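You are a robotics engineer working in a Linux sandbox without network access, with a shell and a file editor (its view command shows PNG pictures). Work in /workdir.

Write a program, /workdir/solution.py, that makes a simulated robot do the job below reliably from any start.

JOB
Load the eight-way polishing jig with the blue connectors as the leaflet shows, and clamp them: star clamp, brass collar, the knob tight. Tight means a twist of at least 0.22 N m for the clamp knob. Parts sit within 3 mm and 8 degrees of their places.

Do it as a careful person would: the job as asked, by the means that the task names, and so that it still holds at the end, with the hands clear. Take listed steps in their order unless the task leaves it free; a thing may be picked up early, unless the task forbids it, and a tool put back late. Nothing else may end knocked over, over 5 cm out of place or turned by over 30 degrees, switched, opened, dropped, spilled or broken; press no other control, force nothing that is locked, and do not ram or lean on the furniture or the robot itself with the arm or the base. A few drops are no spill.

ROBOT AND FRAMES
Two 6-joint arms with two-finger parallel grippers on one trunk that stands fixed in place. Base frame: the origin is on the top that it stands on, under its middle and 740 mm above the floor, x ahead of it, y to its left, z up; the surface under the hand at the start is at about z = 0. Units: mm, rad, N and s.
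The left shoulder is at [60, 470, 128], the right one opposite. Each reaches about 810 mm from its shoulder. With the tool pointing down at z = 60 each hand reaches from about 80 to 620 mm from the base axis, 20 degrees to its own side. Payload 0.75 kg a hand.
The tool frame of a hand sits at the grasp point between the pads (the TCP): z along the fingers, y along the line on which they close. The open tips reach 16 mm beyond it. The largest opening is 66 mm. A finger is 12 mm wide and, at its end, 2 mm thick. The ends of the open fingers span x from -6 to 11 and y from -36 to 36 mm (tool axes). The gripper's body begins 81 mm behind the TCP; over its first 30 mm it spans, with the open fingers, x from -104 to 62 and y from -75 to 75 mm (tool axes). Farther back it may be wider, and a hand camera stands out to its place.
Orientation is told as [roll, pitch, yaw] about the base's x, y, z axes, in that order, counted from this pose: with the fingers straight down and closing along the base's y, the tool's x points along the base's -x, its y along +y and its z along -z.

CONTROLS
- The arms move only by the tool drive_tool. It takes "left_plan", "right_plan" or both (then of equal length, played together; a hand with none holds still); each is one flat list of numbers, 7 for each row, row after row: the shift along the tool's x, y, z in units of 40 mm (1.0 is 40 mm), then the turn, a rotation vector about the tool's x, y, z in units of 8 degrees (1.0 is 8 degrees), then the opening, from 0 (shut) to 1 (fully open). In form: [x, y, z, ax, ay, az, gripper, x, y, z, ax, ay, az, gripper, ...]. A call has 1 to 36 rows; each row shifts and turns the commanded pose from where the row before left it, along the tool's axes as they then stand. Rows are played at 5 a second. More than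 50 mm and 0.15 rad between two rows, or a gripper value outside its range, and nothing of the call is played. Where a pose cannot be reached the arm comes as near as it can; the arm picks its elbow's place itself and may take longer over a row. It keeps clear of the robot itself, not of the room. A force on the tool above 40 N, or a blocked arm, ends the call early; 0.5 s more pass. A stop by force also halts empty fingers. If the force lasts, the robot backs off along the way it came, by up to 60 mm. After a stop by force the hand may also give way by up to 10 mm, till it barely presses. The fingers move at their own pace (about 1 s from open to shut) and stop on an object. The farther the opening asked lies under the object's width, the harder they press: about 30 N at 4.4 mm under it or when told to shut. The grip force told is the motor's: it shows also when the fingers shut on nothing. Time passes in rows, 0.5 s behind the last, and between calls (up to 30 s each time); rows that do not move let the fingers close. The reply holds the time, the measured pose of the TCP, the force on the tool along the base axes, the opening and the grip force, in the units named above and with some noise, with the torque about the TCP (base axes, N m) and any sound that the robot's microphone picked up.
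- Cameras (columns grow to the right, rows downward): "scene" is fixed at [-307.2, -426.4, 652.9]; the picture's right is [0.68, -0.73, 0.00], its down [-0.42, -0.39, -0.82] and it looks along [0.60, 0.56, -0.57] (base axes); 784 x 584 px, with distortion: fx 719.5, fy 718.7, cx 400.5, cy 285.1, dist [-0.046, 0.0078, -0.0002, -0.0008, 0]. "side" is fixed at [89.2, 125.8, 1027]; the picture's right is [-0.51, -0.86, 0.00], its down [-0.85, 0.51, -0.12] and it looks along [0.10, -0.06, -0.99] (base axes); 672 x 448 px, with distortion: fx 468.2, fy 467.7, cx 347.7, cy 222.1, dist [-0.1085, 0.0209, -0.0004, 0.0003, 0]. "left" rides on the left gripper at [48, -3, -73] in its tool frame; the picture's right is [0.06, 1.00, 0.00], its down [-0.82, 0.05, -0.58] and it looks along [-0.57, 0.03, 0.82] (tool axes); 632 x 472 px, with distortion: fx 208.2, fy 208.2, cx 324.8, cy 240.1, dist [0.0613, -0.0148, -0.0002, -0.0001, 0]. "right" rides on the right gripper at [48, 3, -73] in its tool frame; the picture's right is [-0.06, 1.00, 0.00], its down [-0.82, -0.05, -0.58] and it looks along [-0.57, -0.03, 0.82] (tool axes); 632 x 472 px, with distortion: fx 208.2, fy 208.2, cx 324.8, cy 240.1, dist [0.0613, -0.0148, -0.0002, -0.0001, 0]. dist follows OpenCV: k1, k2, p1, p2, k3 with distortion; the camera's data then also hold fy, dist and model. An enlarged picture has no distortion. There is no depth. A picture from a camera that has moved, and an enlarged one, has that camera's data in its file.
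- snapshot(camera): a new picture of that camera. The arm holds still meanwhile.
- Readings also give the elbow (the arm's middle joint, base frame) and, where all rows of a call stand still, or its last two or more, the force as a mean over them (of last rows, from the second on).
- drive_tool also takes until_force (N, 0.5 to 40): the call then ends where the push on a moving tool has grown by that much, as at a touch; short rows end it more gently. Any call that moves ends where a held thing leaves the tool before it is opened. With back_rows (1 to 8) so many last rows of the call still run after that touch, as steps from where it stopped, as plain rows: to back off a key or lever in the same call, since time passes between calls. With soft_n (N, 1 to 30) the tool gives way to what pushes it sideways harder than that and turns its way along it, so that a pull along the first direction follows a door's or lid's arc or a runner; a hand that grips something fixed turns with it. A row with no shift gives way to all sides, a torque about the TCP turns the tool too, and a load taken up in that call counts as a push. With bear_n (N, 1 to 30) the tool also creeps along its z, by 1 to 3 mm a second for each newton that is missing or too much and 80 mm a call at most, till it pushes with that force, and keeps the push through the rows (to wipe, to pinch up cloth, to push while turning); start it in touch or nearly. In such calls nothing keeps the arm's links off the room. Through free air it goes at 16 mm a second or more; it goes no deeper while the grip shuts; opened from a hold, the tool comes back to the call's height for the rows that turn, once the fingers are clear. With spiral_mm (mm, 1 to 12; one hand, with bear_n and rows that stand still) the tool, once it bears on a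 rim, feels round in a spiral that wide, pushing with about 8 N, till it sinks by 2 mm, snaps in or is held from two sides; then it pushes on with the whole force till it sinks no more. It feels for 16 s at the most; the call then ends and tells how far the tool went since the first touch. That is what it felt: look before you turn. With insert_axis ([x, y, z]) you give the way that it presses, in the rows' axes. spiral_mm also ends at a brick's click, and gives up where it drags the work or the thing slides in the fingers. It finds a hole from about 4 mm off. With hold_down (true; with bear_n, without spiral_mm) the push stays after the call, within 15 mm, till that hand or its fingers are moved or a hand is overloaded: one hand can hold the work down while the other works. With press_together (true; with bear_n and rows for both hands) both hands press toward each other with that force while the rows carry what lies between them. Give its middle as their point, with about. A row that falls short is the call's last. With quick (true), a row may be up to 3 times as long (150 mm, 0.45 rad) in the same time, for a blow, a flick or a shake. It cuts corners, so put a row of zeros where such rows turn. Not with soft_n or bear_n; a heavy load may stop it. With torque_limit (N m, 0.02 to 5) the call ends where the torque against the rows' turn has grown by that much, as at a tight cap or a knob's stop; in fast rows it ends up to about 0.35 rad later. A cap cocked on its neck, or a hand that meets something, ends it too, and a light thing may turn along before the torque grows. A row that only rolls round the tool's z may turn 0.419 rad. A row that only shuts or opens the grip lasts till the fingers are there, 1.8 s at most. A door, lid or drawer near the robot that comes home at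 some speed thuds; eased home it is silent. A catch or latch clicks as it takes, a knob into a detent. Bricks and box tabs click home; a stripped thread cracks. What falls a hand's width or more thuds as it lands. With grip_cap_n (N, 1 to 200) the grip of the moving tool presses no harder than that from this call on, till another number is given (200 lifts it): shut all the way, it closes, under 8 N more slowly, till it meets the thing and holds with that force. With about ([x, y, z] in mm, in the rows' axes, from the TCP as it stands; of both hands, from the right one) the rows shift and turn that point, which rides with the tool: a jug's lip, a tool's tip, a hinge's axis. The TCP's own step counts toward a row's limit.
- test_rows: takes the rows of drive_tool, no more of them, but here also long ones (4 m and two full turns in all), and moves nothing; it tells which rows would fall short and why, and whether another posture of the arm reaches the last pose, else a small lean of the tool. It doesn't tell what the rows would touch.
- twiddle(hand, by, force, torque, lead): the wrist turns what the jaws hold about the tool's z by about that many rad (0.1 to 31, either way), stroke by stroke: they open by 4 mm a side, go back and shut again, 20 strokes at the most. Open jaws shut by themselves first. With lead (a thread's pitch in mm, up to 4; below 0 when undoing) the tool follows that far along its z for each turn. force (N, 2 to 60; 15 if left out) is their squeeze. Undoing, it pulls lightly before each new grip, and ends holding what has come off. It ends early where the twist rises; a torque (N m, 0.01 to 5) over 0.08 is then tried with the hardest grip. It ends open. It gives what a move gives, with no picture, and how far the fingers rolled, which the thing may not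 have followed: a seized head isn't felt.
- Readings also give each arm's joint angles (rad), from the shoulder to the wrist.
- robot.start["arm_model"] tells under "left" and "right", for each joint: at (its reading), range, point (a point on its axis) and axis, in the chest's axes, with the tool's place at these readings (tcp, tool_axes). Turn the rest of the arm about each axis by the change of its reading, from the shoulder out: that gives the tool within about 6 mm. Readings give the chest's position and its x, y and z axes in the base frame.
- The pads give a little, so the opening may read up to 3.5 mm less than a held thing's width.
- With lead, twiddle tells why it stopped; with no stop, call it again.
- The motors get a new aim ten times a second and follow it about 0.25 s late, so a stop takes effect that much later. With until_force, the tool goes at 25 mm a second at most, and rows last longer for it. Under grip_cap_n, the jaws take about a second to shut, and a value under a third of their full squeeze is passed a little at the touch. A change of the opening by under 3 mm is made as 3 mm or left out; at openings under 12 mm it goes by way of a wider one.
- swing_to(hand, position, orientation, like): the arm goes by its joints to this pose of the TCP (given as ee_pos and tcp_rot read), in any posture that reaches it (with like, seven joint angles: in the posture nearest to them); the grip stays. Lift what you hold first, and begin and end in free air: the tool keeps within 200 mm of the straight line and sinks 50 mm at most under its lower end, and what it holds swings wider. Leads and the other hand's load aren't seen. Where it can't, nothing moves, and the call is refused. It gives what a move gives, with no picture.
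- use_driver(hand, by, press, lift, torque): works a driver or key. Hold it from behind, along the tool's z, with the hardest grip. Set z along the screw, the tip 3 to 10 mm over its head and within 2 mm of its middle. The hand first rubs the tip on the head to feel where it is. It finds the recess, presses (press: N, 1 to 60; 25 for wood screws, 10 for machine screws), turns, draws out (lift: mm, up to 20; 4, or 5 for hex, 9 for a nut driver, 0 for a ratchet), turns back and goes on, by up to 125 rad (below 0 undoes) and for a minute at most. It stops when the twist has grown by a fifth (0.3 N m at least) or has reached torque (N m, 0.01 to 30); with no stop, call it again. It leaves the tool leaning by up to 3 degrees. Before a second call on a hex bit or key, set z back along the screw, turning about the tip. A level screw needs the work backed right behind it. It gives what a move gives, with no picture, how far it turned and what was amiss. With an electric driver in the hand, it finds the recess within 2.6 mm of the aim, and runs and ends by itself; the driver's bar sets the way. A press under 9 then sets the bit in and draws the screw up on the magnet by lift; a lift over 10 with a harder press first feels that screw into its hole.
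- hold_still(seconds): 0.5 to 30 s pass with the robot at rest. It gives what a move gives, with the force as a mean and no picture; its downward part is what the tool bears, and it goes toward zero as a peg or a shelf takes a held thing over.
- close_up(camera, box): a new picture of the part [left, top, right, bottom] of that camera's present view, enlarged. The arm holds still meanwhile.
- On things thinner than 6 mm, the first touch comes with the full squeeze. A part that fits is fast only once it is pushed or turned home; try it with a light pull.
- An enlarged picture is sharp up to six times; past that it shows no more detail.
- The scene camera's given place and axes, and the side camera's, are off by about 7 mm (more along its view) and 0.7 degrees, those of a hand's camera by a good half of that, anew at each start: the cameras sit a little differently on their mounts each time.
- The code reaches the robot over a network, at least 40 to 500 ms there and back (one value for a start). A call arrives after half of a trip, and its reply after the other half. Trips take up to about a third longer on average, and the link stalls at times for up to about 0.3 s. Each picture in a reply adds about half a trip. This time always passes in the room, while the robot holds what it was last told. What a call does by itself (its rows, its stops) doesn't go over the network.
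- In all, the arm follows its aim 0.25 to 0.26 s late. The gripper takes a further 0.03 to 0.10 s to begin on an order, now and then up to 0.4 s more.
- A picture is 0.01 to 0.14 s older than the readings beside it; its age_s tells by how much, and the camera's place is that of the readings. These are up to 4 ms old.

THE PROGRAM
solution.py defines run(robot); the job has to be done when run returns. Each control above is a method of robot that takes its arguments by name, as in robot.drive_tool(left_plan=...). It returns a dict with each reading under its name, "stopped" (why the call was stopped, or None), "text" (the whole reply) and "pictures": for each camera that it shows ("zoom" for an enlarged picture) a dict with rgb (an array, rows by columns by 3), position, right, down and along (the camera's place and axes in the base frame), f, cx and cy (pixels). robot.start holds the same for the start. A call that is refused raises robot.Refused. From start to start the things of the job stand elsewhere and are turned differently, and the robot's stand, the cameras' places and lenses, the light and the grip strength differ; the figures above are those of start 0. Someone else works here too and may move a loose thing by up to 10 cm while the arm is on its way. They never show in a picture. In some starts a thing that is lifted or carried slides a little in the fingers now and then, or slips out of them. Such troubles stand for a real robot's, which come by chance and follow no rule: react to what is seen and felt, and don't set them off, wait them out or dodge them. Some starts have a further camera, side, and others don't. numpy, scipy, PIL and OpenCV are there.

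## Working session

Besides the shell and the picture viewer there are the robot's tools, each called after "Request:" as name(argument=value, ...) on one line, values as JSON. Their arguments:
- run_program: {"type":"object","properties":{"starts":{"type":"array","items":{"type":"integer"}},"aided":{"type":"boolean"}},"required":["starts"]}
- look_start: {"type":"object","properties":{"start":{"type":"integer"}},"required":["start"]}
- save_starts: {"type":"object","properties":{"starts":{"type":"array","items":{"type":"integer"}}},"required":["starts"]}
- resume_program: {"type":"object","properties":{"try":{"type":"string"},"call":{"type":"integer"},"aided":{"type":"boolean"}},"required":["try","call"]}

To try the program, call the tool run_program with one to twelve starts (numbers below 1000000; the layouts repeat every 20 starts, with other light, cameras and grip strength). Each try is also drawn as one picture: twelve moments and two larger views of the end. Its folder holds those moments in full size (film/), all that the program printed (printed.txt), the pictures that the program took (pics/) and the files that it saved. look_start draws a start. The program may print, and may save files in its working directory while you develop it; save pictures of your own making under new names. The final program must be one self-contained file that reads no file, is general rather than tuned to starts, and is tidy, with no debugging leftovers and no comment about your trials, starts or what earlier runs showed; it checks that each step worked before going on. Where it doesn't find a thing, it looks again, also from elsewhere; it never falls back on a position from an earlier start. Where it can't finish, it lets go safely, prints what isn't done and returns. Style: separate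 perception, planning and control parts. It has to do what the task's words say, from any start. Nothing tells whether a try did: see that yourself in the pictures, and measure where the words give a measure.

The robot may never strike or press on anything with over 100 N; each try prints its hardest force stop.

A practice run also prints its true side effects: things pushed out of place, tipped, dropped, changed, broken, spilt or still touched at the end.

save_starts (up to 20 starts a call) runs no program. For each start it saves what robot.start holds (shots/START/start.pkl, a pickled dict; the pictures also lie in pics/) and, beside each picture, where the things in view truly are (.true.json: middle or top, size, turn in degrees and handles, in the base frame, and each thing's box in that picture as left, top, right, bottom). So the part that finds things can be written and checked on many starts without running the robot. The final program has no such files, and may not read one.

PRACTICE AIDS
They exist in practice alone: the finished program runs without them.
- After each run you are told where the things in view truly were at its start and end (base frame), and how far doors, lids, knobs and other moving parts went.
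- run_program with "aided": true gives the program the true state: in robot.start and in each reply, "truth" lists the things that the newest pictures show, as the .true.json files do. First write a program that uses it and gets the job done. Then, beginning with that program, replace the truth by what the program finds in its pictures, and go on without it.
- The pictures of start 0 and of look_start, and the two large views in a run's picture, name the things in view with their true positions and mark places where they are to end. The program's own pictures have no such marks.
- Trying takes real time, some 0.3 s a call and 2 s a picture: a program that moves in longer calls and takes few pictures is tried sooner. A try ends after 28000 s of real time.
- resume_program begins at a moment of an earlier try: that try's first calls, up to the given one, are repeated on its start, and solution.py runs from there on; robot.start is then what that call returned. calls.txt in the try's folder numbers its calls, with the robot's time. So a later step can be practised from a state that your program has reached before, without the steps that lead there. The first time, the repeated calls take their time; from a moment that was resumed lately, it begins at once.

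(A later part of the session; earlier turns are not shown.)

```bash
cd /workdir && wc -l src/*.py && cat build.sh devlog.py
```

```text
  148 src/10_geometry.py
  116 src/20_parts.py
   63 src/30_view.py
  140 src/32_fit.py
   89 src/34_top.py
  118 src/36_eye.py
   98 src/50_kin.py
   62 src/52_calib.py
  183 src/54_plan.py
  126 src/60_arm.py
  281 src/62_hand.py
  212 src/70_job.py
 1636 total
#!/bin/sh
# sh build.sh        -> dev build (trace + log);  sh build.sh final -> clean build
cd /workdir
if [ "$1" = final ]; then cat src/*.py | grep -v '^ *trace(' > solution.py; else cat src/*.py $@ devlog.py > solution.py; fi
python3 -m py_compile solution.py && wc -l solution.py


import pickle, traceback, time
np.set_printoptions(linewidth=200, suppress=True, precision=2)
class Logged:
    def __init__(s, robot):
        s._r = robot; s.start = robot.start; s.Refused = robot.Refused; s.log = []; s.t = 0
    def __getattr__(s, name):
        def call(**kw):
            r = getattr(s._r, name)(**kw); s.t = r.get('t', s.t)
            s.log.append((name, kw, {k: ({c: {a: b for a, b in p.items() if a != 'rgb'} for c, p in v.items()} if k == 'pictures' else v) for k, v in r.items()}))
            return r
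        return call
_run = run
def run(robot):
    global ROBOT
    ROBOT = L = Logged(robot)
    try: _run(L)
    except Exception: traceback.print_exc(file=__import__('sys').stdout)
    pickle.dump(({k: v for k, v in robot.start.items() if k != 'pictures'}, L.log), open('log.pkl', 'wb'))
TRACE = []
def trace(*a):
    TRACE.append(' '.join([str(round(ROBOT.t, 1)), '#%d' % len(ROBOT.log)] + [('%.2f' % x if isinstance(x, float) else str(x)) for x in a]))
    open('trace.txt', 'w').write('\n'.join(TRACE) + '\n')
_print = print
def print(*a):
    _print(round(ROBOT.t), *a); trace('PRINT', *a)
```

```bash
cd /workdir && cat src/0*.py src/10_geometry.py src/20_parts.py src/30_view.py src/32_fit.py 2>/dev/null
```

```text
import numpy as np
import cv2
from scipy.spatial import ConvexHull
from scipy.spatial.transform import Rotation
from scipy.linalg import block_diag
from scipy.optimize import linear_sum_assignment

# ======================================================================================
# Geometry: poses are 4 x 4 matrices, lengths mm, angles rad
# ======================================================================================

DEG = np.pi / 180
DOWN = np.diag([-1.0, 1.0, -1.0])


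def pose(position=(0, 0, 0), rotation=None):
    T = np.eye(4)
    T[:3, 3] = position
    if rotation is not None:
        T[:3, :3] = rotation
    return T


def turn(vector):
    return cv2.Rodrigues(np.asarray(vector, float))[0]


def turn_of(rotation):
    return Rotation.from_matrix(rotation).as_rotvec()


def about_z(angle):
    return turn([0, 0, angle])


def flat_pose(x, y, z=0.0, yaw=0.0):
    return pose([x, y, z], about_z(yaw))


def nudge(six):
    return pose(six[:3], turn(six[3:]))


def six_of(T):
    return np.r_[T[:3, 3], turn_of(T[:3, :3])]


def inverse(T):
    return pose(-T[:3, :3].T @ T[:3, 3], T[:3, :3].T)


def apply(T, points):
    return np.asarray(points, float) @ T[:3, :3].T + T[:3, 3]


def yaw_of(T):
    return np.arctan2(T[1, 0], T[0, 0])


def wrap(angle, period=2 * np.pi):
    return (angle + period / 2) % period - period / 2


def norm(vector):
    return float(np.linalg.norm(vector))


def angle_about(axis, a, b):
    """The turn about the axis that takes the direction a toward b."""
    return np.arctan2(axis @ np.cross(a, b), a @ b - (a @ axis) * (b @ axis))


def doubt_of(shift, angle, frame=np.eye(4)):
    """The covariance of a pose that may be shifted and turned by so much about the given frame (in its own axes)."""
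    R, p = frame[:3, :3], frame[:3, 3]
    carry = np.block([[R, np.cross(p, R.T).T], [np.zeros((3, 3)), R]])
    return carry @ np.diag(np.r_[np.ones(3) * shift, np.ones(3) * angle] ** 2) @ carry.T


class Solid:
    """A convex piece of a model. `tone` names the picture channel in which it stands out from its background;
    pieces with the same `body` show no edge against each other."""

    def __init__(self, corners, tone=None, weight=1.0, body=None):
        self.tone, self.weight, self.body = tone, weight, body
        corners = np.asarray(corners, float)
        hull = ConvexHull(corners)
        self.corners = corners[hull.vertices]
        self.middle = self.corners.mean(0)
        self.radius = np.linalg.norm(self.corners - self.middle, axis=1).max()
        planes = hull.equations
        self.planes = planes[np.unique(np.round(planes, 4) + 0.0, axis=0, return_index=True)[1]]
        ends, sides = [], []
        for face, others in enumerate(hull.neighbors):
            for k, other in enumerate(others):
                if other > face and planes[face, :3] @ planes[other, :3] < 1 - 1e-7:
                    ends.append(corners[np.delete(hull.simplices[face], k)])
                    sides.append(planes[[face, other]])
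        self.ends, self.sides = np.array(ends), np.array(sides)

    def outline(self, eye):
        facing = self.sides @ np.r_[eye, 1.0] > 0
        return self.ends[facing[:, 0] != facing[:, 1]]

    def hides(self, eye, points, margin=0.0):
        """For each point, whether the body, grown by the margin, lies between it and the eye."""
        rays = points - eye
        length = np.linalg.norm(rays, axis=1)
        offset = self.middle - eye
        near = offset @ offset - (rays @ offset / length) ** 2 < (self.radius + 2 * abs(margin) + 1) ** 2
        hidden = np.zeros(len(points), bool)
        if near.any():
            height = self.planes @ np.r_[eye, 1.0] - margin
            rate = rays[near] @ self.planes[:, :3].T
            rate[np.abs(rate) < 1e-9] = 1e-9
            crossing = -height / rate
            enter = np.where(rate < 0, crossing, 0).max(1)
            leave = np.where(rate > 0, crossing, 1).min(1)
            hidden[near] = enter < np.minimum(leave, 1 - 0.3 / length[near])
        return hidden


def rectangle(width, depth):
    return np.array([[1, 1], [-1, 1], [-1, -1], [1, -1]]) * [width / 2, depth / 2]


def polygon(radius, count=24, start=0.0):
    angles = start + np.arange(count) * 2 * np.pi / count
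    return radius * np.c_[np.cos(angles), np.sin(angles)]


def stack(*layers):
    """The corners of a body given by (cross-section, height) layers."""
    return np.vstack([np.c_[section, np.full(len(section), z)] for section, z in layers])


def box(width, depth, bottom, top, bevel=0.0):
    full, inset = rectangle(width, depth), rectangle(width - 2 * bevel, depth - 2 * bevel)
    if not bevel:
        return stack((full, bottom), (full, top))
    return stack((inset, bottom), (full, bottom + bevel), (full, top - bevel), (inset, top))


def drum(radius, bottom, top, bevel=0.0, count=24):
    full, inset = polygon(radius, count), polygon(radius - bevel, count)
    if not bevel:
        return stack((full, bottom), (full, top))
    return stack((inset, bottom), (full, bottom + bevel), (full, top - bevel), (inset, top))


# ======================================================================================
# The shapes of the things and of the fingers, each in its own frame (origin under its middle)
# ======================================================================================

SOCKET_RING = 36.0
SOCKET_FLOOR, SOCKET_TOP = 21.8, 30.5
POST_SHOULDER, POST_TOP = 86.0, 100.0
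RACK_FLOOR, RACK_SLOT_TOP, RACK_PITCH = 10.0, 17.0, 32.0
BODY_HEIGHT, CONNECTOR_HEIGHT = 22.3, 52.0
STAR_PLATE, STAR_HEIGHT, COLLAR_HEIGHT, KNOB_HEIGHT = 3.8, 34.0, 12.0, 20.0
FINGER_TIP, FINGER_MIDDLE, FULL_OPENING = 16.0, 3.5, 66.0


def slab(width, depth, bottom, top, bevel):
    full = rectangle(width, depth)
    return stack((full, bottom), (full, top - bevel), (rectangle(width - 2 * bevel, depth - 2 * bevel), top))


def socket_pose(index):
    """Where a connector's foot sits in the jig; its x points outward."""
    return flat_pose(0, 0, SOCKET_FLOOR, index * 45 * DEG) @ flat_pose(SOCKET_RING, 0)


def slot_pose(index):
    return flat_pose(0, RACK_PITCH * (index - 2), RACK_FLOOR)


def grip_pose(height, facing=0.0, lean=0.0, middle=FINGER_MIDDLE):
    """The tool's pose with its fingertips so high over a point. Its camera lies in the direction `facing`,
    and it leans that way by `lean`."""
    return (flat_pose(0, 0, height, facing) @ pose(rotation=turn([0, lean, 0]) @ np.diag([1.0, -1.0, -1.0]))
            @ pose([-middle, 0, -FINGER_TIP]))


def connector_shape(T=np.eye(4), tone="blue", weight=1.0):
    boot = stack((polygon(3.35, 12), BODY_HEIGHT), (polygon(1.22, 12), CONNECTOR_HEIGHT))
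    return [Solid(apply(T, box(7.1, 8.9, 0, BODY_HEIGHT)), tone, weight, "connector"),
            Solid(apply(T, boot), tone, weight / 2, "connector")]


def jig_shape():
    rim = polygon(51.8 / np.cos(22.5 * DEG), 8, 22.5 * DEG)
    solids = [Solid(slab(139.7, 139.7, 0.25, 12, 1.25), "dark"),
              Solid(stack((rim, SOCKET_FLOOR - 0.3), (rim, SOCKET_FLOOR)), "light", 0.7),
              Solid(stack((rim * 0.995, 12), (rim * 0.995, SOCKET_FLOOR - 0.3))),
              Solid(drum(6, SOCKET_FLOOR, POST_SHOULDER, count=12)),
              Solid(drum(4, POST_SHOULDER, POST_TOP, count=12))]
    for k in range(4):
        side = flat_pose(0, 0, 0, k * 90 * DEG)
        solids.append(Solid(apply(side @ flat_pose(59.1, 0), slab(11.95, 32.1, 11.7, 20.1, 0.6)), "light"))
        solids.append(Solid(apply(side @ flat_pose(59.05, 59.05), drum(3.85, 12, 12.5, count=12)), "light"))
    for k in range(8):
        solids.append(Solid(apply(socket_pose(k), box(14.0, 15.65, 0, SOCKET_TOP - SOCKET_FLOOR)), "dark"))
    return solids


def rack_shape():
    solids = [Solid(slab(34.4, 188.6, 0, RACK_FLOOR, 0.5), "light")]
    for end in (-1, 1):
        solids.append(Solid(apply(flat_pose(0, 85.65 * end), drum(3.85, RACK_FLOOR, RACK_FLOOR + 0.5, count=12)), "dark"))
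    for k in range(5):
        solids.append(Solid(apply(slot_pose(k), box(14.0, 16.0, 0, RACK_SLOT_TOP - RACK_FLOOR))))
    return solids


def star_shape():
    def slot_corner(index, radius, side):
        return about_z(index * 45 * DEG)[:2, :2] @ [radius, 3.5 * side]

    sections = [np.array([slot_corner(k, 31.6, side) for k in range(8) for side in (-1, 1)])]
    sections += [np.array([slot_corner(k + step, radius, side) for radius in (31.6, 46.0)
                           for step, side in ((0, 1), (1, -1))]) for k in range(8)]
    pieces = [stack((section, 0), (section, STAR_PLATE)) for section in sections]
    return [Solid(piece, "red", body="star") for piece in pieces + [drum(13.5, STAR_PLATE, STAR_HEIGHT, 0.5)]]


def knob_shape():
    lobes = [apply(flat_pose(0, 0, 0, k * 60 * DEG) @ flat_pose(11.95, 0), drum(6.55, 5, KNOB_HEIGHT, 0.6, 12))
             for k in range(6)]
    return [Solid(piece, "dark", body="knob") for piece in lobes + [drum(16.1, 5, KNOB_HEIGHT, 0.6), drum(9, 0, 5)]]


def finger_shape(opening):
    """Both fingers in the tool's frame. Only their straight ends have an outline."""
    def section(z, side):
        share = (FINGER_TIP - z) / 40
        xs, ys = (-1.5 - 14.5 * share, 8.5 + 7.84 * share), (4.06 * share, 1.66 + 18.1 * share)
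        return np.array([[x, side * (opening / 2 + y)] for x in xs for y in ys]), z

    solids = []
    for side in (-1, 1):
        knee = np.array([[x, side * (opening / 2 + y)] for x in (-24, 22) for y in (3, 32)])
        solids.append(Solid(stack(section(FINGER_TIP, side), section(-9, side)), "dark", body="finger"))
        solids.append(Solid(stack(section(-9, side), section(-24, side), (knee, -42), (knee, -80)), body="finger"))
    return solids


class Kind:
    """A kind of thing. Seen from above it fills `outline` in the top view's `layer`; turned by `period` it looks the
    same. A loose part is `width` wide where it is held, with the fingertips `grip` over its foot."""

    def __init__(self, name, shape, layer, outline, period, width=0.0, grip=0.0):
        self.name, self.shape, self.layer, self.outline, self.period = name, shape, layer, outline, period
        self.width, self.grip = width, grip
        self.radius = np.linalg.norm(outline, axis=1).max()
        self.height = max(solid.corners[:, 2].max() for solid in shape)


JIG = Kind("jig", jig_shape(), "filled", rectangle(140, 140), 90 * DEG)
RACK = Kind("rack", rack_shape(), "filled", rectangle(34, 188), 180 * DEG)
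CONNECTOR = Kind("blue connector", connector_shape(), "blue", rectangle(7, 9), 180 * DEG, 8.0, 13.3)
STAR = Kind("star clamp", star_shape(), "red", polygon(45), 45 * DEG, 27.0, 18.0)
COLLAR = Kind("brass collar", [Solid(drum(16, 0, COLLAR_HEIGHT, 0.8, 32), "brass")], "brass", polygon(16), 0.0, 30.5, 3.0)
KNOB = Kind("clamp knob", knob_shape(), "dark", polygon(18), 60 * DEG, 35.0, 7.0)


# ======================================================================================
# Perception: pictures, and fitting the outline of a model to them
# ======================================================================================

class View:
    """One picture with its lens. `told` is the camera's pose as the robot gives it."""

    def __init__(self, picture):
        self.rgb = np.asarray(picture["rgb"], np.float32)
        self.height, self.width = self.rgb.shape[:2]
        self.focal = np.array([picture["f"], picture.get("fy") or picture["f"]], float)
        self.centre = np.array([picture["cx"], picture["cy"]], float)
        dist = picture.get("dist")
        self.dist = np.zeros(5) if dist is None else np.asarray(dist, float)
        axes = np.column_stack([picture["right"], picture["down"], picture["along"]])
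        self.told = pose(picture["position"], Rotation.from_matrix(axes).as_matrix())
        self.channels = {}

    def project(self, points):
        """Pixels of points given in the camera's axes."""
        depth = np.maximum(points[:, 2], 1e-3)
        x, y = np.clip(points[:, 0] / depth, -9, 9), np.clip(points[:, 1] / depth, -9, 9)
        k1, k2, p1, p2, k3 = self.dist
        r2 = np.minimum(x * x + y * y, 4.0)
        gain = 1 + r2 * (k1 + r2 * (k2 + r2 * k3))
        u = x * gain + 2 * p1 * x * y + p2 * (r2 + 2 * x * x)
        v = y * gain + p1 * (r2 + 2 * y * y) + 2 * p2 * x * y
        return np.c_[u, v] * self.focal + self.centre

    def rays(self, pixels):
        """Directions, in the camera's axes and of depth 1, through these pixels."""
        pixels = np.asarray(pixels, float).reshape(-1, 2)
        rays = np.c_[(pixels - self.centre) / self.focal, np.ones(len(pixels))]
        for _ in range(8):
            rays[:, :2] += (pixels - self.project(rays)) / self.focal
        return rays

    def inside(self, pixels, border=2.0):
        return ((pixels[:, 0] > border) & (pixels[:, 0] < self.width - 1 - border)
                & (pixels[:, 1] > border) & (pixels[:, 1] < self.height - 1 - border))

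    def channel(self, tone):
        """A picture in which things of this tone are bright."""
        if tone not in self.channels:
            r, g, b = cv2.split(cv2.GaussianBlur(self.rgb, (0, 0), 0.6))
            grey = (r + g + b) / 3
            self.channels[tone] = {
                "light": lambda: grey,
                "dark": lambda: -grey,
                "blue": lambda: 160 * (b - r) / (grey + 50),
                "red": lambda: 160 * (r - g) / (grey + 50),
                "brass": lambda: 200 * (np.minimum(r, g) - b) / (grey + 50),
            }[tone]()
        return self.channels[tone]


def sample(image, pixels):
    pixels = np.asarray(pixels, np.float32)
    rows = pixels.reshape(len(pixels), -1, 2)
    values = cv2.remap(image, rows[..., 0], rows[..., 1], cv2.INTER_LINEAR, borderMode=cv2.BORDER_REPLICATE)
    return values.reshape(pixels.shape[:-1] + image.shape[2:])


class Outline:
    """Points along the visible outline of a model, as a camera would see it at the pose T (model to camera).

    `screens` lists other (solids, pose, margin) that may hide it."""

    def __init__(self, view, solids, T, screens=(), spacing=4.0):
        eye = inverse(T)[:3, 3]
        ends = [solid.outline(eye) if solid.tone else np.zeros((0, 2, 3)) for solid in solids]
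        owner = np.repeat(np.arange(len(solids)), [len(e) for e in ends])
        ends = np.concatenate(ends)
        depth = np.maximum(apply(T, ends.mean(1))[:, 2], 20)
        along = ends[:, 1] - ends[:, 0]
        sight = ends.mean(1) - eye
        seen_length = np.linalg.norm(np.cross(along, sight), axis=1) / np.linalg.norm(sight, axis=1)
        counts = np.minimum(seen_length * view.focal[0] / depth / spacing + 0.7, 150).astype(int)
        edge = np.repeat(np.arange(len(ends)), counts)
        share = (np.arange(len(edge)) - np.repeat(np.cumsum(counts) - counts, counts) + 0.5) / counts[edge]
        points = ends[edge, 0] + along[edge] * share[:, None]
        in_camera = apply(T, points)
        keep = (in_camera[:, 2] > 15) & view.inside(view.project(in_camera), 5)
        points, edge = points[keep], edge[keep]
        owner = owner[edge]
        outward = np.cross(along[edge], points - eye)
        outward *= np.sign(((points - np.array([solid.middle for solid in solids])[owner]) * outward).sum(1))[:, None]
        outward /= np.linalg.norm(outward, axis=1, keepdims=True) + 1e-12
        beside = eye + 3 * (points - eye + outward * (2 * depth[edge] / view.focal[0])[:, None])
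        bodies = np.array([str(solid.body) for solid in solids])[owner]
        keep = np.ones(len(points), bool)
        for k, solid in enumerate(solids):
            keep &= ~(solid.hides(eye, points, -0.05) & (owner != k))
            if solid.body:
                keep &= ~(solid.hides(eye, beside) & (owner != k) & (bodies == solid.body))
        for others, other_pose, margin in screens:
            into = inverse(other_pose) @ T
            for solid in others:
                keep &= ~solid.hides(apply(into, eye), apply(into, points), margin)
        self.view, self.points, self.owner = view, points[keep], owner[keep]
        self.tones = np.array([str(solid.tone) for solid in solids])[self.owner]
        self.weights = np.array([solid.weight for solid in solids])[self.owner]
        self.pixels = view.project(apply(T, self.points))
        tangent = view.project(apply(T, self.points + 0.01 * along[edge[keep]])) - self.pixels
        normal = np.c_[-tangent[:, 1], tangent[:, 0]] / (np.linalg.norm(tangent, axis=1, keepdims=True) + 1e-12)
        away = view.project(apply(T, self.points + 0.1 * outward[keep])) - self.pixels
        self.normals = normal * np.sign((away * normal).sum(1))[:, None]

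    def find_edges(self, T, reach):
        """The nearest clear edge across each point, within reach (pixels): its pixels and its strength (0 to 1)."""
        pixels = self.view.project(apply(T, self.points))
        found, strength = pixels.copy(), np.zeros(len(pixels))
        steps = np.arange(-np.ceil(reach) - 1.5, np.ceil(reach) + 1.6, 0.5)
        offsets = steps[2:-2]
        for tone in set(self.tones):
            chosen = self.tones == tone
            normals = self.normals[chosen]
            lines = pixels[chosen, None] + steps[None, :, None] * normals[:, None]
            tangent = normals[:, None, ::-1] * [-1, 1]
            profile = sum(sample(self.view.channel(tone), lines + k * tangent) for k in (-1.3, 0, 1.3)) / 3
            fall = (profile[:, :-4] - profile[:, 4:]) / 2
            inner = fall[:, 1:-1]
            peaks = np.where((inner >= fall[:, :-2]) & (inner >= fall[:, 2:]) & (inner > 0), inner, 0)
            best = np.argmax(np.sqrt(peaks) * np.exp(-0.7 * (offsets[1:-1] / reach) ** 2), 1)
            row = np.arange(len(best))
            a, b, c = fall[row, best], fall[row, best + 1], fall[row, best + 2]
            shift = np.clip(0.5 * (a - c) / np.minimum(a - 2 * b + c, -1e-6), -1, 1)
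            found[chosen] += (offsets[best + 1] + 0.5 * shift)[:, None] * normals
            strength[chosen] = np.clip((peaks[row, best] - 2.0) / 5.0, 0, 1)
        return found, strength

    def best_shift(self, reach):
        """The shift of the whole outline in the picture (pixels) at which it meets most edges."""
        step = max(1.0, reach / 22)
        grid = np.arange(-reach, reach + 0.1, step)
        shifts = np.stack(np.meshgrid(grid, grid), -1).reshape(-1, 2)
        score = np.zeros(len(shifts))
        thinned = np.arange(len(self.points)) % (1 + len(self.points) // 300) == 0
        for tone in set(self.tones[thinned]):
            chosen = thinned & (self.tones == tone)
            image = cv2.GaussianBlur(self.view.channel(tone), (0, 0), 1.2 * step)
            slope = np.dstack([cv2.Sobel(image, cv2.CV_32F, 1, 0), cv2.Sobel(image, cv2.CV_32F, 0, 1)]) * step / 8
            fall = -(sample(slope, self.pixels[chosen, None] + shifts[None]) * self.normals[chosen, None]).sum(-1)
            score += np.clip(fall, -1.5, 5).sum(0)
        return shifts[np.argmax(score)]


class Fit:
    """A model's pose in the camera; `support` is the share of its outline that lies on edges, `count` the number
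    of such points."""

    def __init__(self, T, support=0.0, count=0, covariance=None):
        self.T, self.support, self.count, self.covariance = T, support, count, covariance


def fit_outline(views, solids, guess, doubt, reaches, screens=(), start=None):
    """Moves the model from the guess until its outline lies on the edges of the views (all from one place).

    doubt is the guess's covariance in the model's frame; reaches are the search widths (rad), round by round."""
    scale = np.linalg.cholesky(doubt)
    x = np.zeros(6) if start is None else np.linalg.solve(scale, six_of(inverse(guess) @ start))

    def placed(x):
        return guess @ nudge(scale @ x)

    for reach in reaches:
        outlines = [Outline(view, solids, placed(x), screens) for view in views]
        outlines = [outline for outline in outlines if len(outline.points)]
        if sum(len(outline.points) for outline in outlines) < 12:
            return Fit(guess)
        widths = [max(reach * outline.view.focal[0], 2.0) for outline in outlines]
        edges = [outline.find_edges(placed(x), width) for outline, width in zip(outlines, widths)]
        strength = np.concatenate([edge[1] for edge in edges])
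        weight = strength * np.concatenate([outline.weights for outline in outlines])
        noise = np.concatenate([np.full(len(o.points), max(w / 5, 0.3 + o.view.focal[0] / 3000))
                                for o, w in zip(outlines, widths)])

        def misses(x):
            T = placed(x)
            return np.concatenate([((o.view.project(apply(T, o.points)) - edge[0]) * o.normals).sum(1)
                                   for o, edge in zip(outlines, edges)]) / noise

        miss = misses(x)
        J = np.column_stack([(misses(x + 1e-3 * unit) - miss) / 1e-3 for unit in np.eye(6)])
        for _ in range(8):
            trust = 0.3 * weight / (1 + miss ** 2 / 2) ** 2
            H = (J.T * trust) @ J + np.eye(6)
            x = x - np.linalg.solve(H, (J.T * trust) @ miss + x)
            miss = misses(x)
    on_edge = (np.abs(miss) < 2) & (strength > 0.2)
    return Fit(placed(x), on_edge.mean(), int(on_edge.sum()), scale @ np.linalg.inv(H) @ scale.T)


def swing_onto(view, solids, guess, reach, screens=()):
    """The guess, swung about the camera by up to reach (rad) to where its outline meets most edges."""
    outline = Outline(view, solids, guess, screens)
    if len(outline.points) < 8:
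        return guess
    middle = outline.pixels.mean(0)
    before, after = view.rays([middle, middle + outline.best_shift(reach * view.focal[0])])
    return pose(rotation=turn(np.cross(before, after) / norm(before) / norm(after))) @ guess
```

```bash
cd /workdir && cat src/34_top.py src/36_eye.py src/50_kin.py src/52_calib.py
```

```text
CELL = 2.0
GRID_X, GRID_Y = np.arange(-60, 640, CELL), np.arange(-540, 620, CELL)
GRID = np.stack(np.meshgrid(GRID_X, GRID_Y, indexing="ij"), -1)


def cell_of(points):
    cells = np.round((np.asarray(points)[..., :2] - GRID[0, 0]) / CELL).astype(int)
    return tuple(np.moveaxis(np.clip(cells, 0, np.array(GRID.shape[:2]) - 1), -1, 0))


def ramp(values, low, high):
    return np.clip((values - low) / (high - low), 0, 1).astype(np.float32)


def stencil(outline, yaw, margin, size):
    """The cells of a square patch that lie within a margin of a turned outline."""
    patch = np.zeros((2 * size + 1, 2 * size + 1), np.uint8)
    corners = (outline @ about_z(yaw)[:2, :2].T / CELL + size)[:, ::-1]
    cv2.fillConvexPoly(patch, np.round(corners * 16).astype(np.int32), 1, shift=4)
    return (cv2.distanceTransform(1 - patch, cv2.DIST_L2, 5) * CELL <= margin).astype(np.float32)


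class TopView:
    """The part of a picture above the fingers, laid flat on the table.

    `layers` tells for each cell, from 0 to 1, whether it is bare table, dark, red and so on."""

    def __init__(self, view, camera, last_row):
        self.view, self.camera = view, camera
        points = apply(inverse(camera), np.c_[GRID.reshape(-1, 2), np.full(GRID.size // 2, 5.0)])
        pixels = view.project(points)
        seen = view.inside(pixels) & (pixels[:, 1] < last_row) & (np.abs(points[:, :2]).max(1) < 1.6 * points[:, 2])
        self.seen = seen.reshape(GRID.shape[:2])
        colours = sample(cv2.GaussianBlur(view.rgb, (0, 0), 0.8), pixels.reshape(GRID.shape))
        r, g, b = np.moveaxis(np.log(colours + 15), -1, 0)
        shades = np.dstack([(r + g + b) / 3, r - g, b - g])
        light, red, blue = np.moveaxis(shades - self.table_shade(shades), -1, 0)
        tint = np.hypot(cv2.blur(red, (3, 3)), cv2.blur(blue, (3, 3)) / 1.5)
        bare = ramp(tint, 0.05, 0.025) * ramp(light, -0.45, -0.3) * ramp(light, 0.2, 0.12)
        layers = {"bare": bare, "filled": 1 - bare,
                  "dark": ramp(light, -0.25, -0.5) * ramp(tint, 0.35, 0.2),
                  "light": ramp(red + blue / 2 + light / 2, 0.04, 0.12) * ramp(tint, 0.3, 0.2),
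                  "red": ramp(red, 0.12, 0.25) * ramp(blue / np.maximum(red, 0.01), -1.0, -0.6),
                  "brass": ramp(red - blue, 0.12, 0.28) * ramp(blue / np.maximum(red, 0.01), -0.5, -0.9),
                  "blue": ramp(blue - red, 0.25, 0.5) * ramp(blue, 0.0, 0.12)}
        self.layers = {name: layer * self.seen for name, layer in layers.items()}

    def table_shade(self, shades):
        """The colour that the bare table has at each cell: the commonest one, varying smoothly."""
        place = (GRID - self.camera[:2, 3]) / (self.camera[2, 3] + 100)
        u, v = np.moveaxis(place / np.sqrt(1 + (place ** 2).sum(-1, keepdims=True)), -1, 0)
        terms = np.dstack([np.ones_like(u), u, v, u * u, u * v, v * v])
        chosen = np.nonzero(self.seen & (GRID[..., 0] < 480))
        if len(chosen[0]) < 50:
            return np.zeros(3)
        thin = slice(None, None, 1 + len(chosen[0]) // 3000)
        known, values = terms[chosen][thin], shades[chosen][thin]
        spread = np.array([0.15, 0.02, 0.03])
        trials = values[::10]
        likeness = np.exp(-(((values[None] - trials[:, None]) / spread) ** 2).sum(-1) / 2).sum(1)
        model = np.zeros((6, 3))
        model[0] = trials[np.argmax(likeness * (trials[:, 0] > np.log(60)))]
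        for _ in range(6):
            weight = np.exp(-(((values - known @ model) / spread) ** 2).sum(1) / 2)
            stiffness = np.diag([1e-6] + [0.001 * len(known)] * 5)
            model = np.linalg.solve((known.T * weight) @ known + stiffness, (known.T * weight) @ values)
        return (terms @ model).astype(np.float32)

    def spots(self, kind, count=2):
        """The places (score, pose) that look most like a thing of this kind with bare table around it."""
        layer, outline, size = kind.layer, kind.outline, int((kind.radius + 26) / CELL)
        yaws = np.arange(0, kind.period, 10 * DEG) if len(outline) == 4 else [0.0]
        seen, scores = self.seen.astype(np.float32), []
        for yaw in yaws:
            inner, ring = stencil(outline, yaw, 0, size), stencil(outline, yaw, 24, size) - stencil(outline, yaw, 10, size)

            def mean(image, kernel):
                return cv2.filter2D(image, -1, kernel / kernel.sum(), borderType=cv2.BORDER_CONSTANT)

            around = mean(self.layers["bare"], ring) / np.maximum(mean(seen, ring), 0.6)
            scores.append(mean(self.layers[layer], inner) * around)
        score, found = np.max(scores, 0), []
        for _ in range(count):
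            cell = np.unravel_index(np.argmax(score), score.shape)
            found.append((float(score[cell]), flat_pose(*GRID[cell], 0, yaws[np.argmax([s[cell] for s in scores])])))
            score = score * (np.linalg.norm(GRID - GRID[cell], axis=-1) > size * CELL)
        return found


REACHES = [0.03, 0.02, 0.01, 0.007]
FINGER_BOX, HELD_BOX = [195, 130, 455, 325], [190, 110, 450, 305]


class Shot:
    """A picture from a hand's camera, with what the arm read at that moment."""

    def __init__(self, eye, picture):
        self.eye, self.view, self.held = eye, View(picture), eye.held
        self.joints, self.width = eye.arm.joints, eye.arm.width

    @property
    def camera(self):
        return self.eye.calibration.tool(self.eye.hand, self.joints) @ self.eye.mount

    def screens(self):
        """What is in the way of the view: the fingers and what they hold."""
        tool = inverse(self.eye.mount)
        screens = [(finger_shape(self.width), tool, 1.0)]
        return screens + ([(self.held.kind.shape, tool @ self.held.T, 1.5)] if self.held else [])

    def top_view(self):
        tips = [[FINGER_MIDDLE + 5, side * self.width / 2, FINGER_TIP] for side in (-1, 1)]
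        return TopView(self.view, self.camera, self.view.project(apply(inverse(self.eye.mount), tips))[:, 1].min() - 4)

    def identify(self, kind, guess, any_yaw=True, swing=0.006, slack=8.0):
        """Fits a thing that stands on the table near the guess; the fit's pose is in the base frame."""
        camera, screens, fits = self.camera, self.screens(), []
        round_one = any_yaw and kind.period and len(kind.outline) > 4
        for yaw in np.arange(0, kind.period - 0.01, 15 * DEG) if round_one else [0.0]:
            T = inverse(camera) @ guess @ flat_pose(0, 0, 0, yaw)
            doubt = doubt_of([slack, slack, 1.2], [0.004, 0.004, 0.15]) + doubt_of(0.3, swing, inverse(T))
            start = swing_onto(self.view, kind.shape, T, max(0.04, 1.5 * slack / norm(T[:3, 3])), screens)
            fits.append(fit_outline([self.view], kind.shape, T, doubt, REACHES, screens, start))
        best = max(fits, key=lambda fit: fit.count)
        best.T = camera @ best.T
        return best

    def sight(self, name, shape, others=(), reach=0.04):
        """Fits a fixed thing and lets the calibration learn from it. Returns its pose as seen, or None."""
        eye = self.eye
        expected, doubt, _ = eye.calibration.expect(eye.hand, self.joints, name)
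        guess = inverse(eye.mount) @ expected
        screens = self.screens() + [(others, guess, 1.0)]
        fit = fit_outline([self.view], shape, guess, 2 * doubt, REACHES, screens,
                          swing_onto(self.view, shape, guess, reach, screens))
        if fit.support < 0.5 or fit.count < 50:
            return None
        eye.calibration.correct(eye.hand, self.joints, name, eye.mount @ fit.T, 4 * fit.covariance)
        return self.camera @ fit.T

    def content(self, place):
        """What stands in the holder at this place: "blue", "other" or None."""
        points = [[x, y, z] for x in (-2, 0, 2) for y in (-2, 0, 2) for z in (16, 20, 24, 28)]
        r, g, b = sample(self.view.rgb, self.view.project(apply(inverse(self.camera) @ place, points))[None])[0].T + 15
        if np.mean((b > 1.35 * r) & (b > 0.95 * g)) > 0.4:
            return "blue"
        return "other" if np.mean(g > 1.3 * r) > 0.4 else None

    def confirm(self, kind, place, doubt, others=()):
        """Fits a part at the place where it should be; the fit's pose is relative to that place."""
        guess = inverse(self.camera) @ place
        fit = fit_outline([self.view], kind.shape, guess, doubt, [0.02, 0.012, 0.008, 0.005],
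                          self.screens() + [(others, guess, 0.5)])
        fit.T = inverse(guess) @ fit.T
        return fit


class Held:
    """A part between the fingers, with its pose in the tool's frame."""

    def __init__(self, kind, T):
        self.kind, self.T = kind, T


class Eye:
    """The camera on one hand. `mount` is its true pose in the tool's frame, `held` what the fingers hold."""

    def __init__(self, arm):
        self.arm, self.robot, self.hand, self.calibration = arm, arm.robot, arm.hand, arm.calibration
        self.mount, self.mount_support, self.held = None, 0.0, None

    def shoot(self, box=None):
        if box is None:
            return Shot(self, self.robot.snapshot(camera=self.hand)["pictures"][self.hand])
        return Shot(self, self.robot.close_up(camera=self.hand, box=box)["pictures"]["zoom"])

    def find_mount(self):
        """Finds how the camera sits on the hand from the outline of the open fingers."""
        view, fingers = self.shoot(FINGER_BOX).view, finger_shape(self.arm.width)
        told = inverse(self.arm.told_tool) @ view.told
        fits = [fit_outline([view], fingers, inverse(told), doubt_of([3, 3, 5], 0.005, told), [0.02, 0.012, 0.008, 0.005],
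                            start=swing_onto(view, fingers, pose([0, 0, depth]) @ inverse(told), 0.13))
                for depth in (-9, -4.5, 0, 4.5, 9)]
        best = max(fits, key=lambda fit: fit.count)
        if self.mount is None or best.support > self.mount_support:
            self.mount, self.mount_support = inverse(best.T), best.support

    def see_held(self):
        """Looks how the part sits in the fingers now. True if it is seen there."""
        kind, view, tool = self.held.kind, self.shoot(HELD_BOX).view, inverse(self.mount)
        fingers, guess = [(finger_shape(self.arm.width), tool, 0.2)], tool @ self.held.T
        pinch = inverse(self.held.T) @ pose([FINGER_MIDDLE, 0, FINGER_TIP - 2])
        reaches = [0.03, 0.02, 0.012, 0.008, 0.005]
        near = fit_outline([view], kind.shape, guess, doubt_of([1, 1, 0.4], [0.03, 0.04, 0.03], pinch), reaches, fingers)
        wide = doubt_of([3, 0.7, 3], [0.02, 0.15, 0.05], pinch)
        slid = max((fit_outline([view], kind.shape, guess, wide, reaches, fingers,
                                swing_onto(view, kind.shape, guess @ pinch @ nudge(np.array([0, 0, down, 0, tilt, 0]))
                                           @ inverse(pinch), 0.06, fingers))
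                    for down, tilt in ((0, 0), (4, 0), (0, 0.2), (0, -0.2))), key=lambda fit: fit.count)
        best = slid if slid.count > 1.15 * near.count else near
        trace("held", kind.name, near.support, near.count, slid.support, slid.count, six_of(inverse(guess) @ near.T), six_of(inverse(guess) @ slid.T))
        if best.support < 0.4:
            return False
        self.held = Held(kind, self.mount @ best.T)
        return True


# ======================================================================================
# Planning: the arms' geometry
# ======================================================================================

class Kinematics:
    """One arm's joints (the six that turn) and the pose of its tool in the base frame."""

    def __init__(self, model, chest):
        self.used = [i for i, axis in enumerate(model["axis"]) if norm(axis) > 0.5]
        self.at = np.array(model["at"])[self.used]
        self.limits = np.array(model["range"])[self.used]
        self.points = apply(chest, np.array(model["point"])[self.used])
        axes = np.array(model["axis"])[self.used] @ chest[:3, :3].T
        self.axes = axes / np.linalg.norm(axes, axis=1, keepdims=True)
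        tool = Rotation.from_matrix(np.array(model["tool_axes"]).T).as_matrix()
        self.tool = chest @ pose(model["tcp"], tool)
        self.shoulder = self.points[1]
        self.wrist = apply(inverse(self.tool), self.points[4])
        self.clockwise = np.sign(self.axes[5] @ self.tool[:3, 2])
        self.length = norm(self.points[2] - self.points[1]) + norm(self.points[4] - self.points[2])

    def chain(self, q):
        """The tool's pose, and each joint's point and axis."""
        T, points, axes = np.eye(4), [], []
        for point, axis, angle in zip(self.points, self.axes, q - self.at):
            points.append(apply(T, point))
            axes.append(T[:3, :3] @ axis)
            R = turn(axis * angle)
            T = T @ pose(point - R @ point, R)
        return T @ self.tool, np.array(points), np.array(axes)

    def forward(self, q):
        return self.chain(q)[0]

    def jacobian(self, q):
        T, points, axes = self.chain(q)
        return np.c_[np.cross(axes, T[:3, 3] - points), axes].T

    def solve(self, target, q):
        q = np.array(q, float)
        weights = np.array([1, 1, 1, 200, 200, 200.0])
        for _ in range(60):
            T = self.forward(q)
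            miss = np.r_[target[:3, 3] - T[:3, 3], turn_of(target[:3, :3] @ T[:3, :3].T)] * weights
            if norm(miss) < 1e-3:
                return q
            J = self.jacobian(q) * weights[:, None]
            step = np.linalg.solve(J.T @ J + np.eye(6), J.T @ miss)
            q += step * min(1, 0.3 / np.abs(step).max())
        return None

    def stretch(self, target):
        """How far the arm is stretched with its tool at this pose; 1 is all the way."""
        return norm(apply(target, self.wrist) - self.shoulder) / self.length

    def within_reach(self, target, stretch=0.97):
        """The pose, drawn toward the shoulder on its level as far as is needed to reach it."""
        span = apply(target, self.wrist) - self.shoulder
        share = np.sqrt(max((stretch * self.length) ** 2 - span[2] ** 2, 0)) / norm(span[:2])
        return target if share >= 1 else pose([*(span[:2] * (share - 1)), 0]) @ target

    def posture(self, target):
        """The joint angles for a pose, with the elbow up and the wrist not flipped; None if it is out of reach."""
        if self.stretch(target) > 0.995:
            return None
        span = apply(target, self.wrist) - self.shoulder
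        upper, fore = self.points[2] - self.shoulder, self.points[4] - self.points[2]
        bend = np.arccos((span @ span - upper @ upper - fore @ fore) / (2 * norm(upper) * norm(fore)))
        q = self.at.copy()
        q[0] += angle_about(self.axes[0], upper + fore, span)
        q[2] += bend - angle_about(self.axes[2], upper, fore)
        _, points, axes = self.chain(q)
        q[1] += angle_about(axes[1], points[4] - self.shoulder, span)
        _, points, axes = self.chain(q)
        q[3] += angle_about(axes[3], axes[4], np.cross(points[4] - points[2], target[:3, 2]))
        for joint, column in ((4, 2), (5, 0)):
            T, _, axes = self.chain(q)
            q[joint] += angle_about(axes[joint], T[:3, column], target[:3, column])
        return wrap(q)

    def room(self, q):
        """How far the joints are from their stops and the wrist from being straight or flipped."""
        return min((q - self.limits[:, 0]).min(), (self.limits[:, 1] - q).min(), q[4] - 0.2, 1.6 - abs(q[3]))

    def line(self, start, end, step):
        """Joint angles, a row apart, that take the tool along a straight line."""
        a, b = self.forward(start)[:3, 3], self.forward(end)[:3, 3]
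        change = end - start
        angle = np.abs(change[[0, 3, 5]]).sum() + abs(change[[1, 2, 4]].sum())
        count = int(np.ceil(max(norm(b - a) / step, angle / 0.13, 1)))
        path = []
        for share in np.arange(1, count + 1) / count:
            q = start + change * share
            straight = self.solve(pose(a + (b - a) * share, self.forward(q)[:3, :3]), q)
            path.append(q if straight is None else straight)
        return path


class Calibration:
    """A Kalman filter for how far the arms truly stand from their readings, and for the places of the fixed things.

    An arm's error is an offset of each joint, a sag of shoulder and elbow with their reach, and an offset of the tool."""

    ARM_DOUBT = np.array([0.008, 0.012, 0.012, 0.03, 0.03, 0.05, 0.006, 0.006, 1, 1, 1, 0.006, 0.006, 0.006])

    def __init__(self, arms):
        self.arms = arms
        self.state, self.covariance, self.part = np.zeros(0), np.zeros((0, 0)), {}
        for hand in arms:
            self.add(hand, np.zeros(len(self.ARM_DOUBT)), self.ARM_DOUBT)

    def add(self, name, values, doubts):
        self.part[name] = slice(len(self.state), len(self.state) + len(values))
        self.state = np.r_[self.state, values]
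        self.covariance = block_diag(self.covariance, np.diag(np.square(doubts)))

    def add_thing(self, name, place):
        self.add(name, [place[0, 3], place[1, 3], yaw_of(place)], [30, 30, 0.15])

    def place(self, name, state=None):
        x, y, yaw = (self.state if state is None else state)[self.part[name]]
        return flat_pose(x, y, 0, yaw)

    def tool(self, hand, q, state=None):
        """The tool's true pose at these joint readings."""
        error = (self.state if state is None else state)[self.part[hand]]
        joints = self.arms[hand].chain(q)[1]
        sag = error[6:8] * np.linalg.norm(joints[4, :2] - joints[1:3, :2], axis=1) / 400
        return self.arms[hand].forward(q + error[:6] + np.r_[0, sag, 0, 0, 0]) @ nudge(error[8:])

    def joints(self, hand, target, q):
        """The joint readings, near q, at which the tool truly stands at the target; None if there are none."""
        for _ in range(3):
            q = self.arms[hand].solve(target @ inverse(self.tool(hand, q)) @ self.arms[hand].forward(q), q)
            if q is None:
                break
        return q

    def expect(self, hand, q, name):
        """A fixed thing's pose in the tool's frame, its covariance and its derivative by the state."""
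        def seen(state):
            return inverse(self.tool(hand, q, state)) @ self.place(name, state)

        T = seen(self.state)
        J = np.zeros((6, len(self.state)))
        for i in np.r_[self.part[hand], self.part[name]]:
            J[:, i] = six_of(inverse(T) @ seen(self.state + 1e-5 * np.eye(len(self.state))[i])) / 1e-5
        return T, J @ self.covariance @ J.T + doubt_of(0.5, 0.003, inverse(T)), J

    def correct(self, hand, q, name, measured, doubt):
        """Takes in a sighting: the thing's pose in the tool's frame. Returns how unexpected it was (sigmas)."""
        T, expected_doubt, J = self.expect(hand, q, name)
        miss, weight = six_of(inverse(T) @ measured), np.linalg.inv(expected_doubt + doubt)
        gain = self.covariance @ J.T @ weight
        self.state = self.state + gain @ miss
        self.covariance = self.covariance - gain @ J @ self.covariance
        self.covariance = (self.covariance + self.covariance.T) / 2
        return np.sqrt(miss @ weight @ miss / 6)
```

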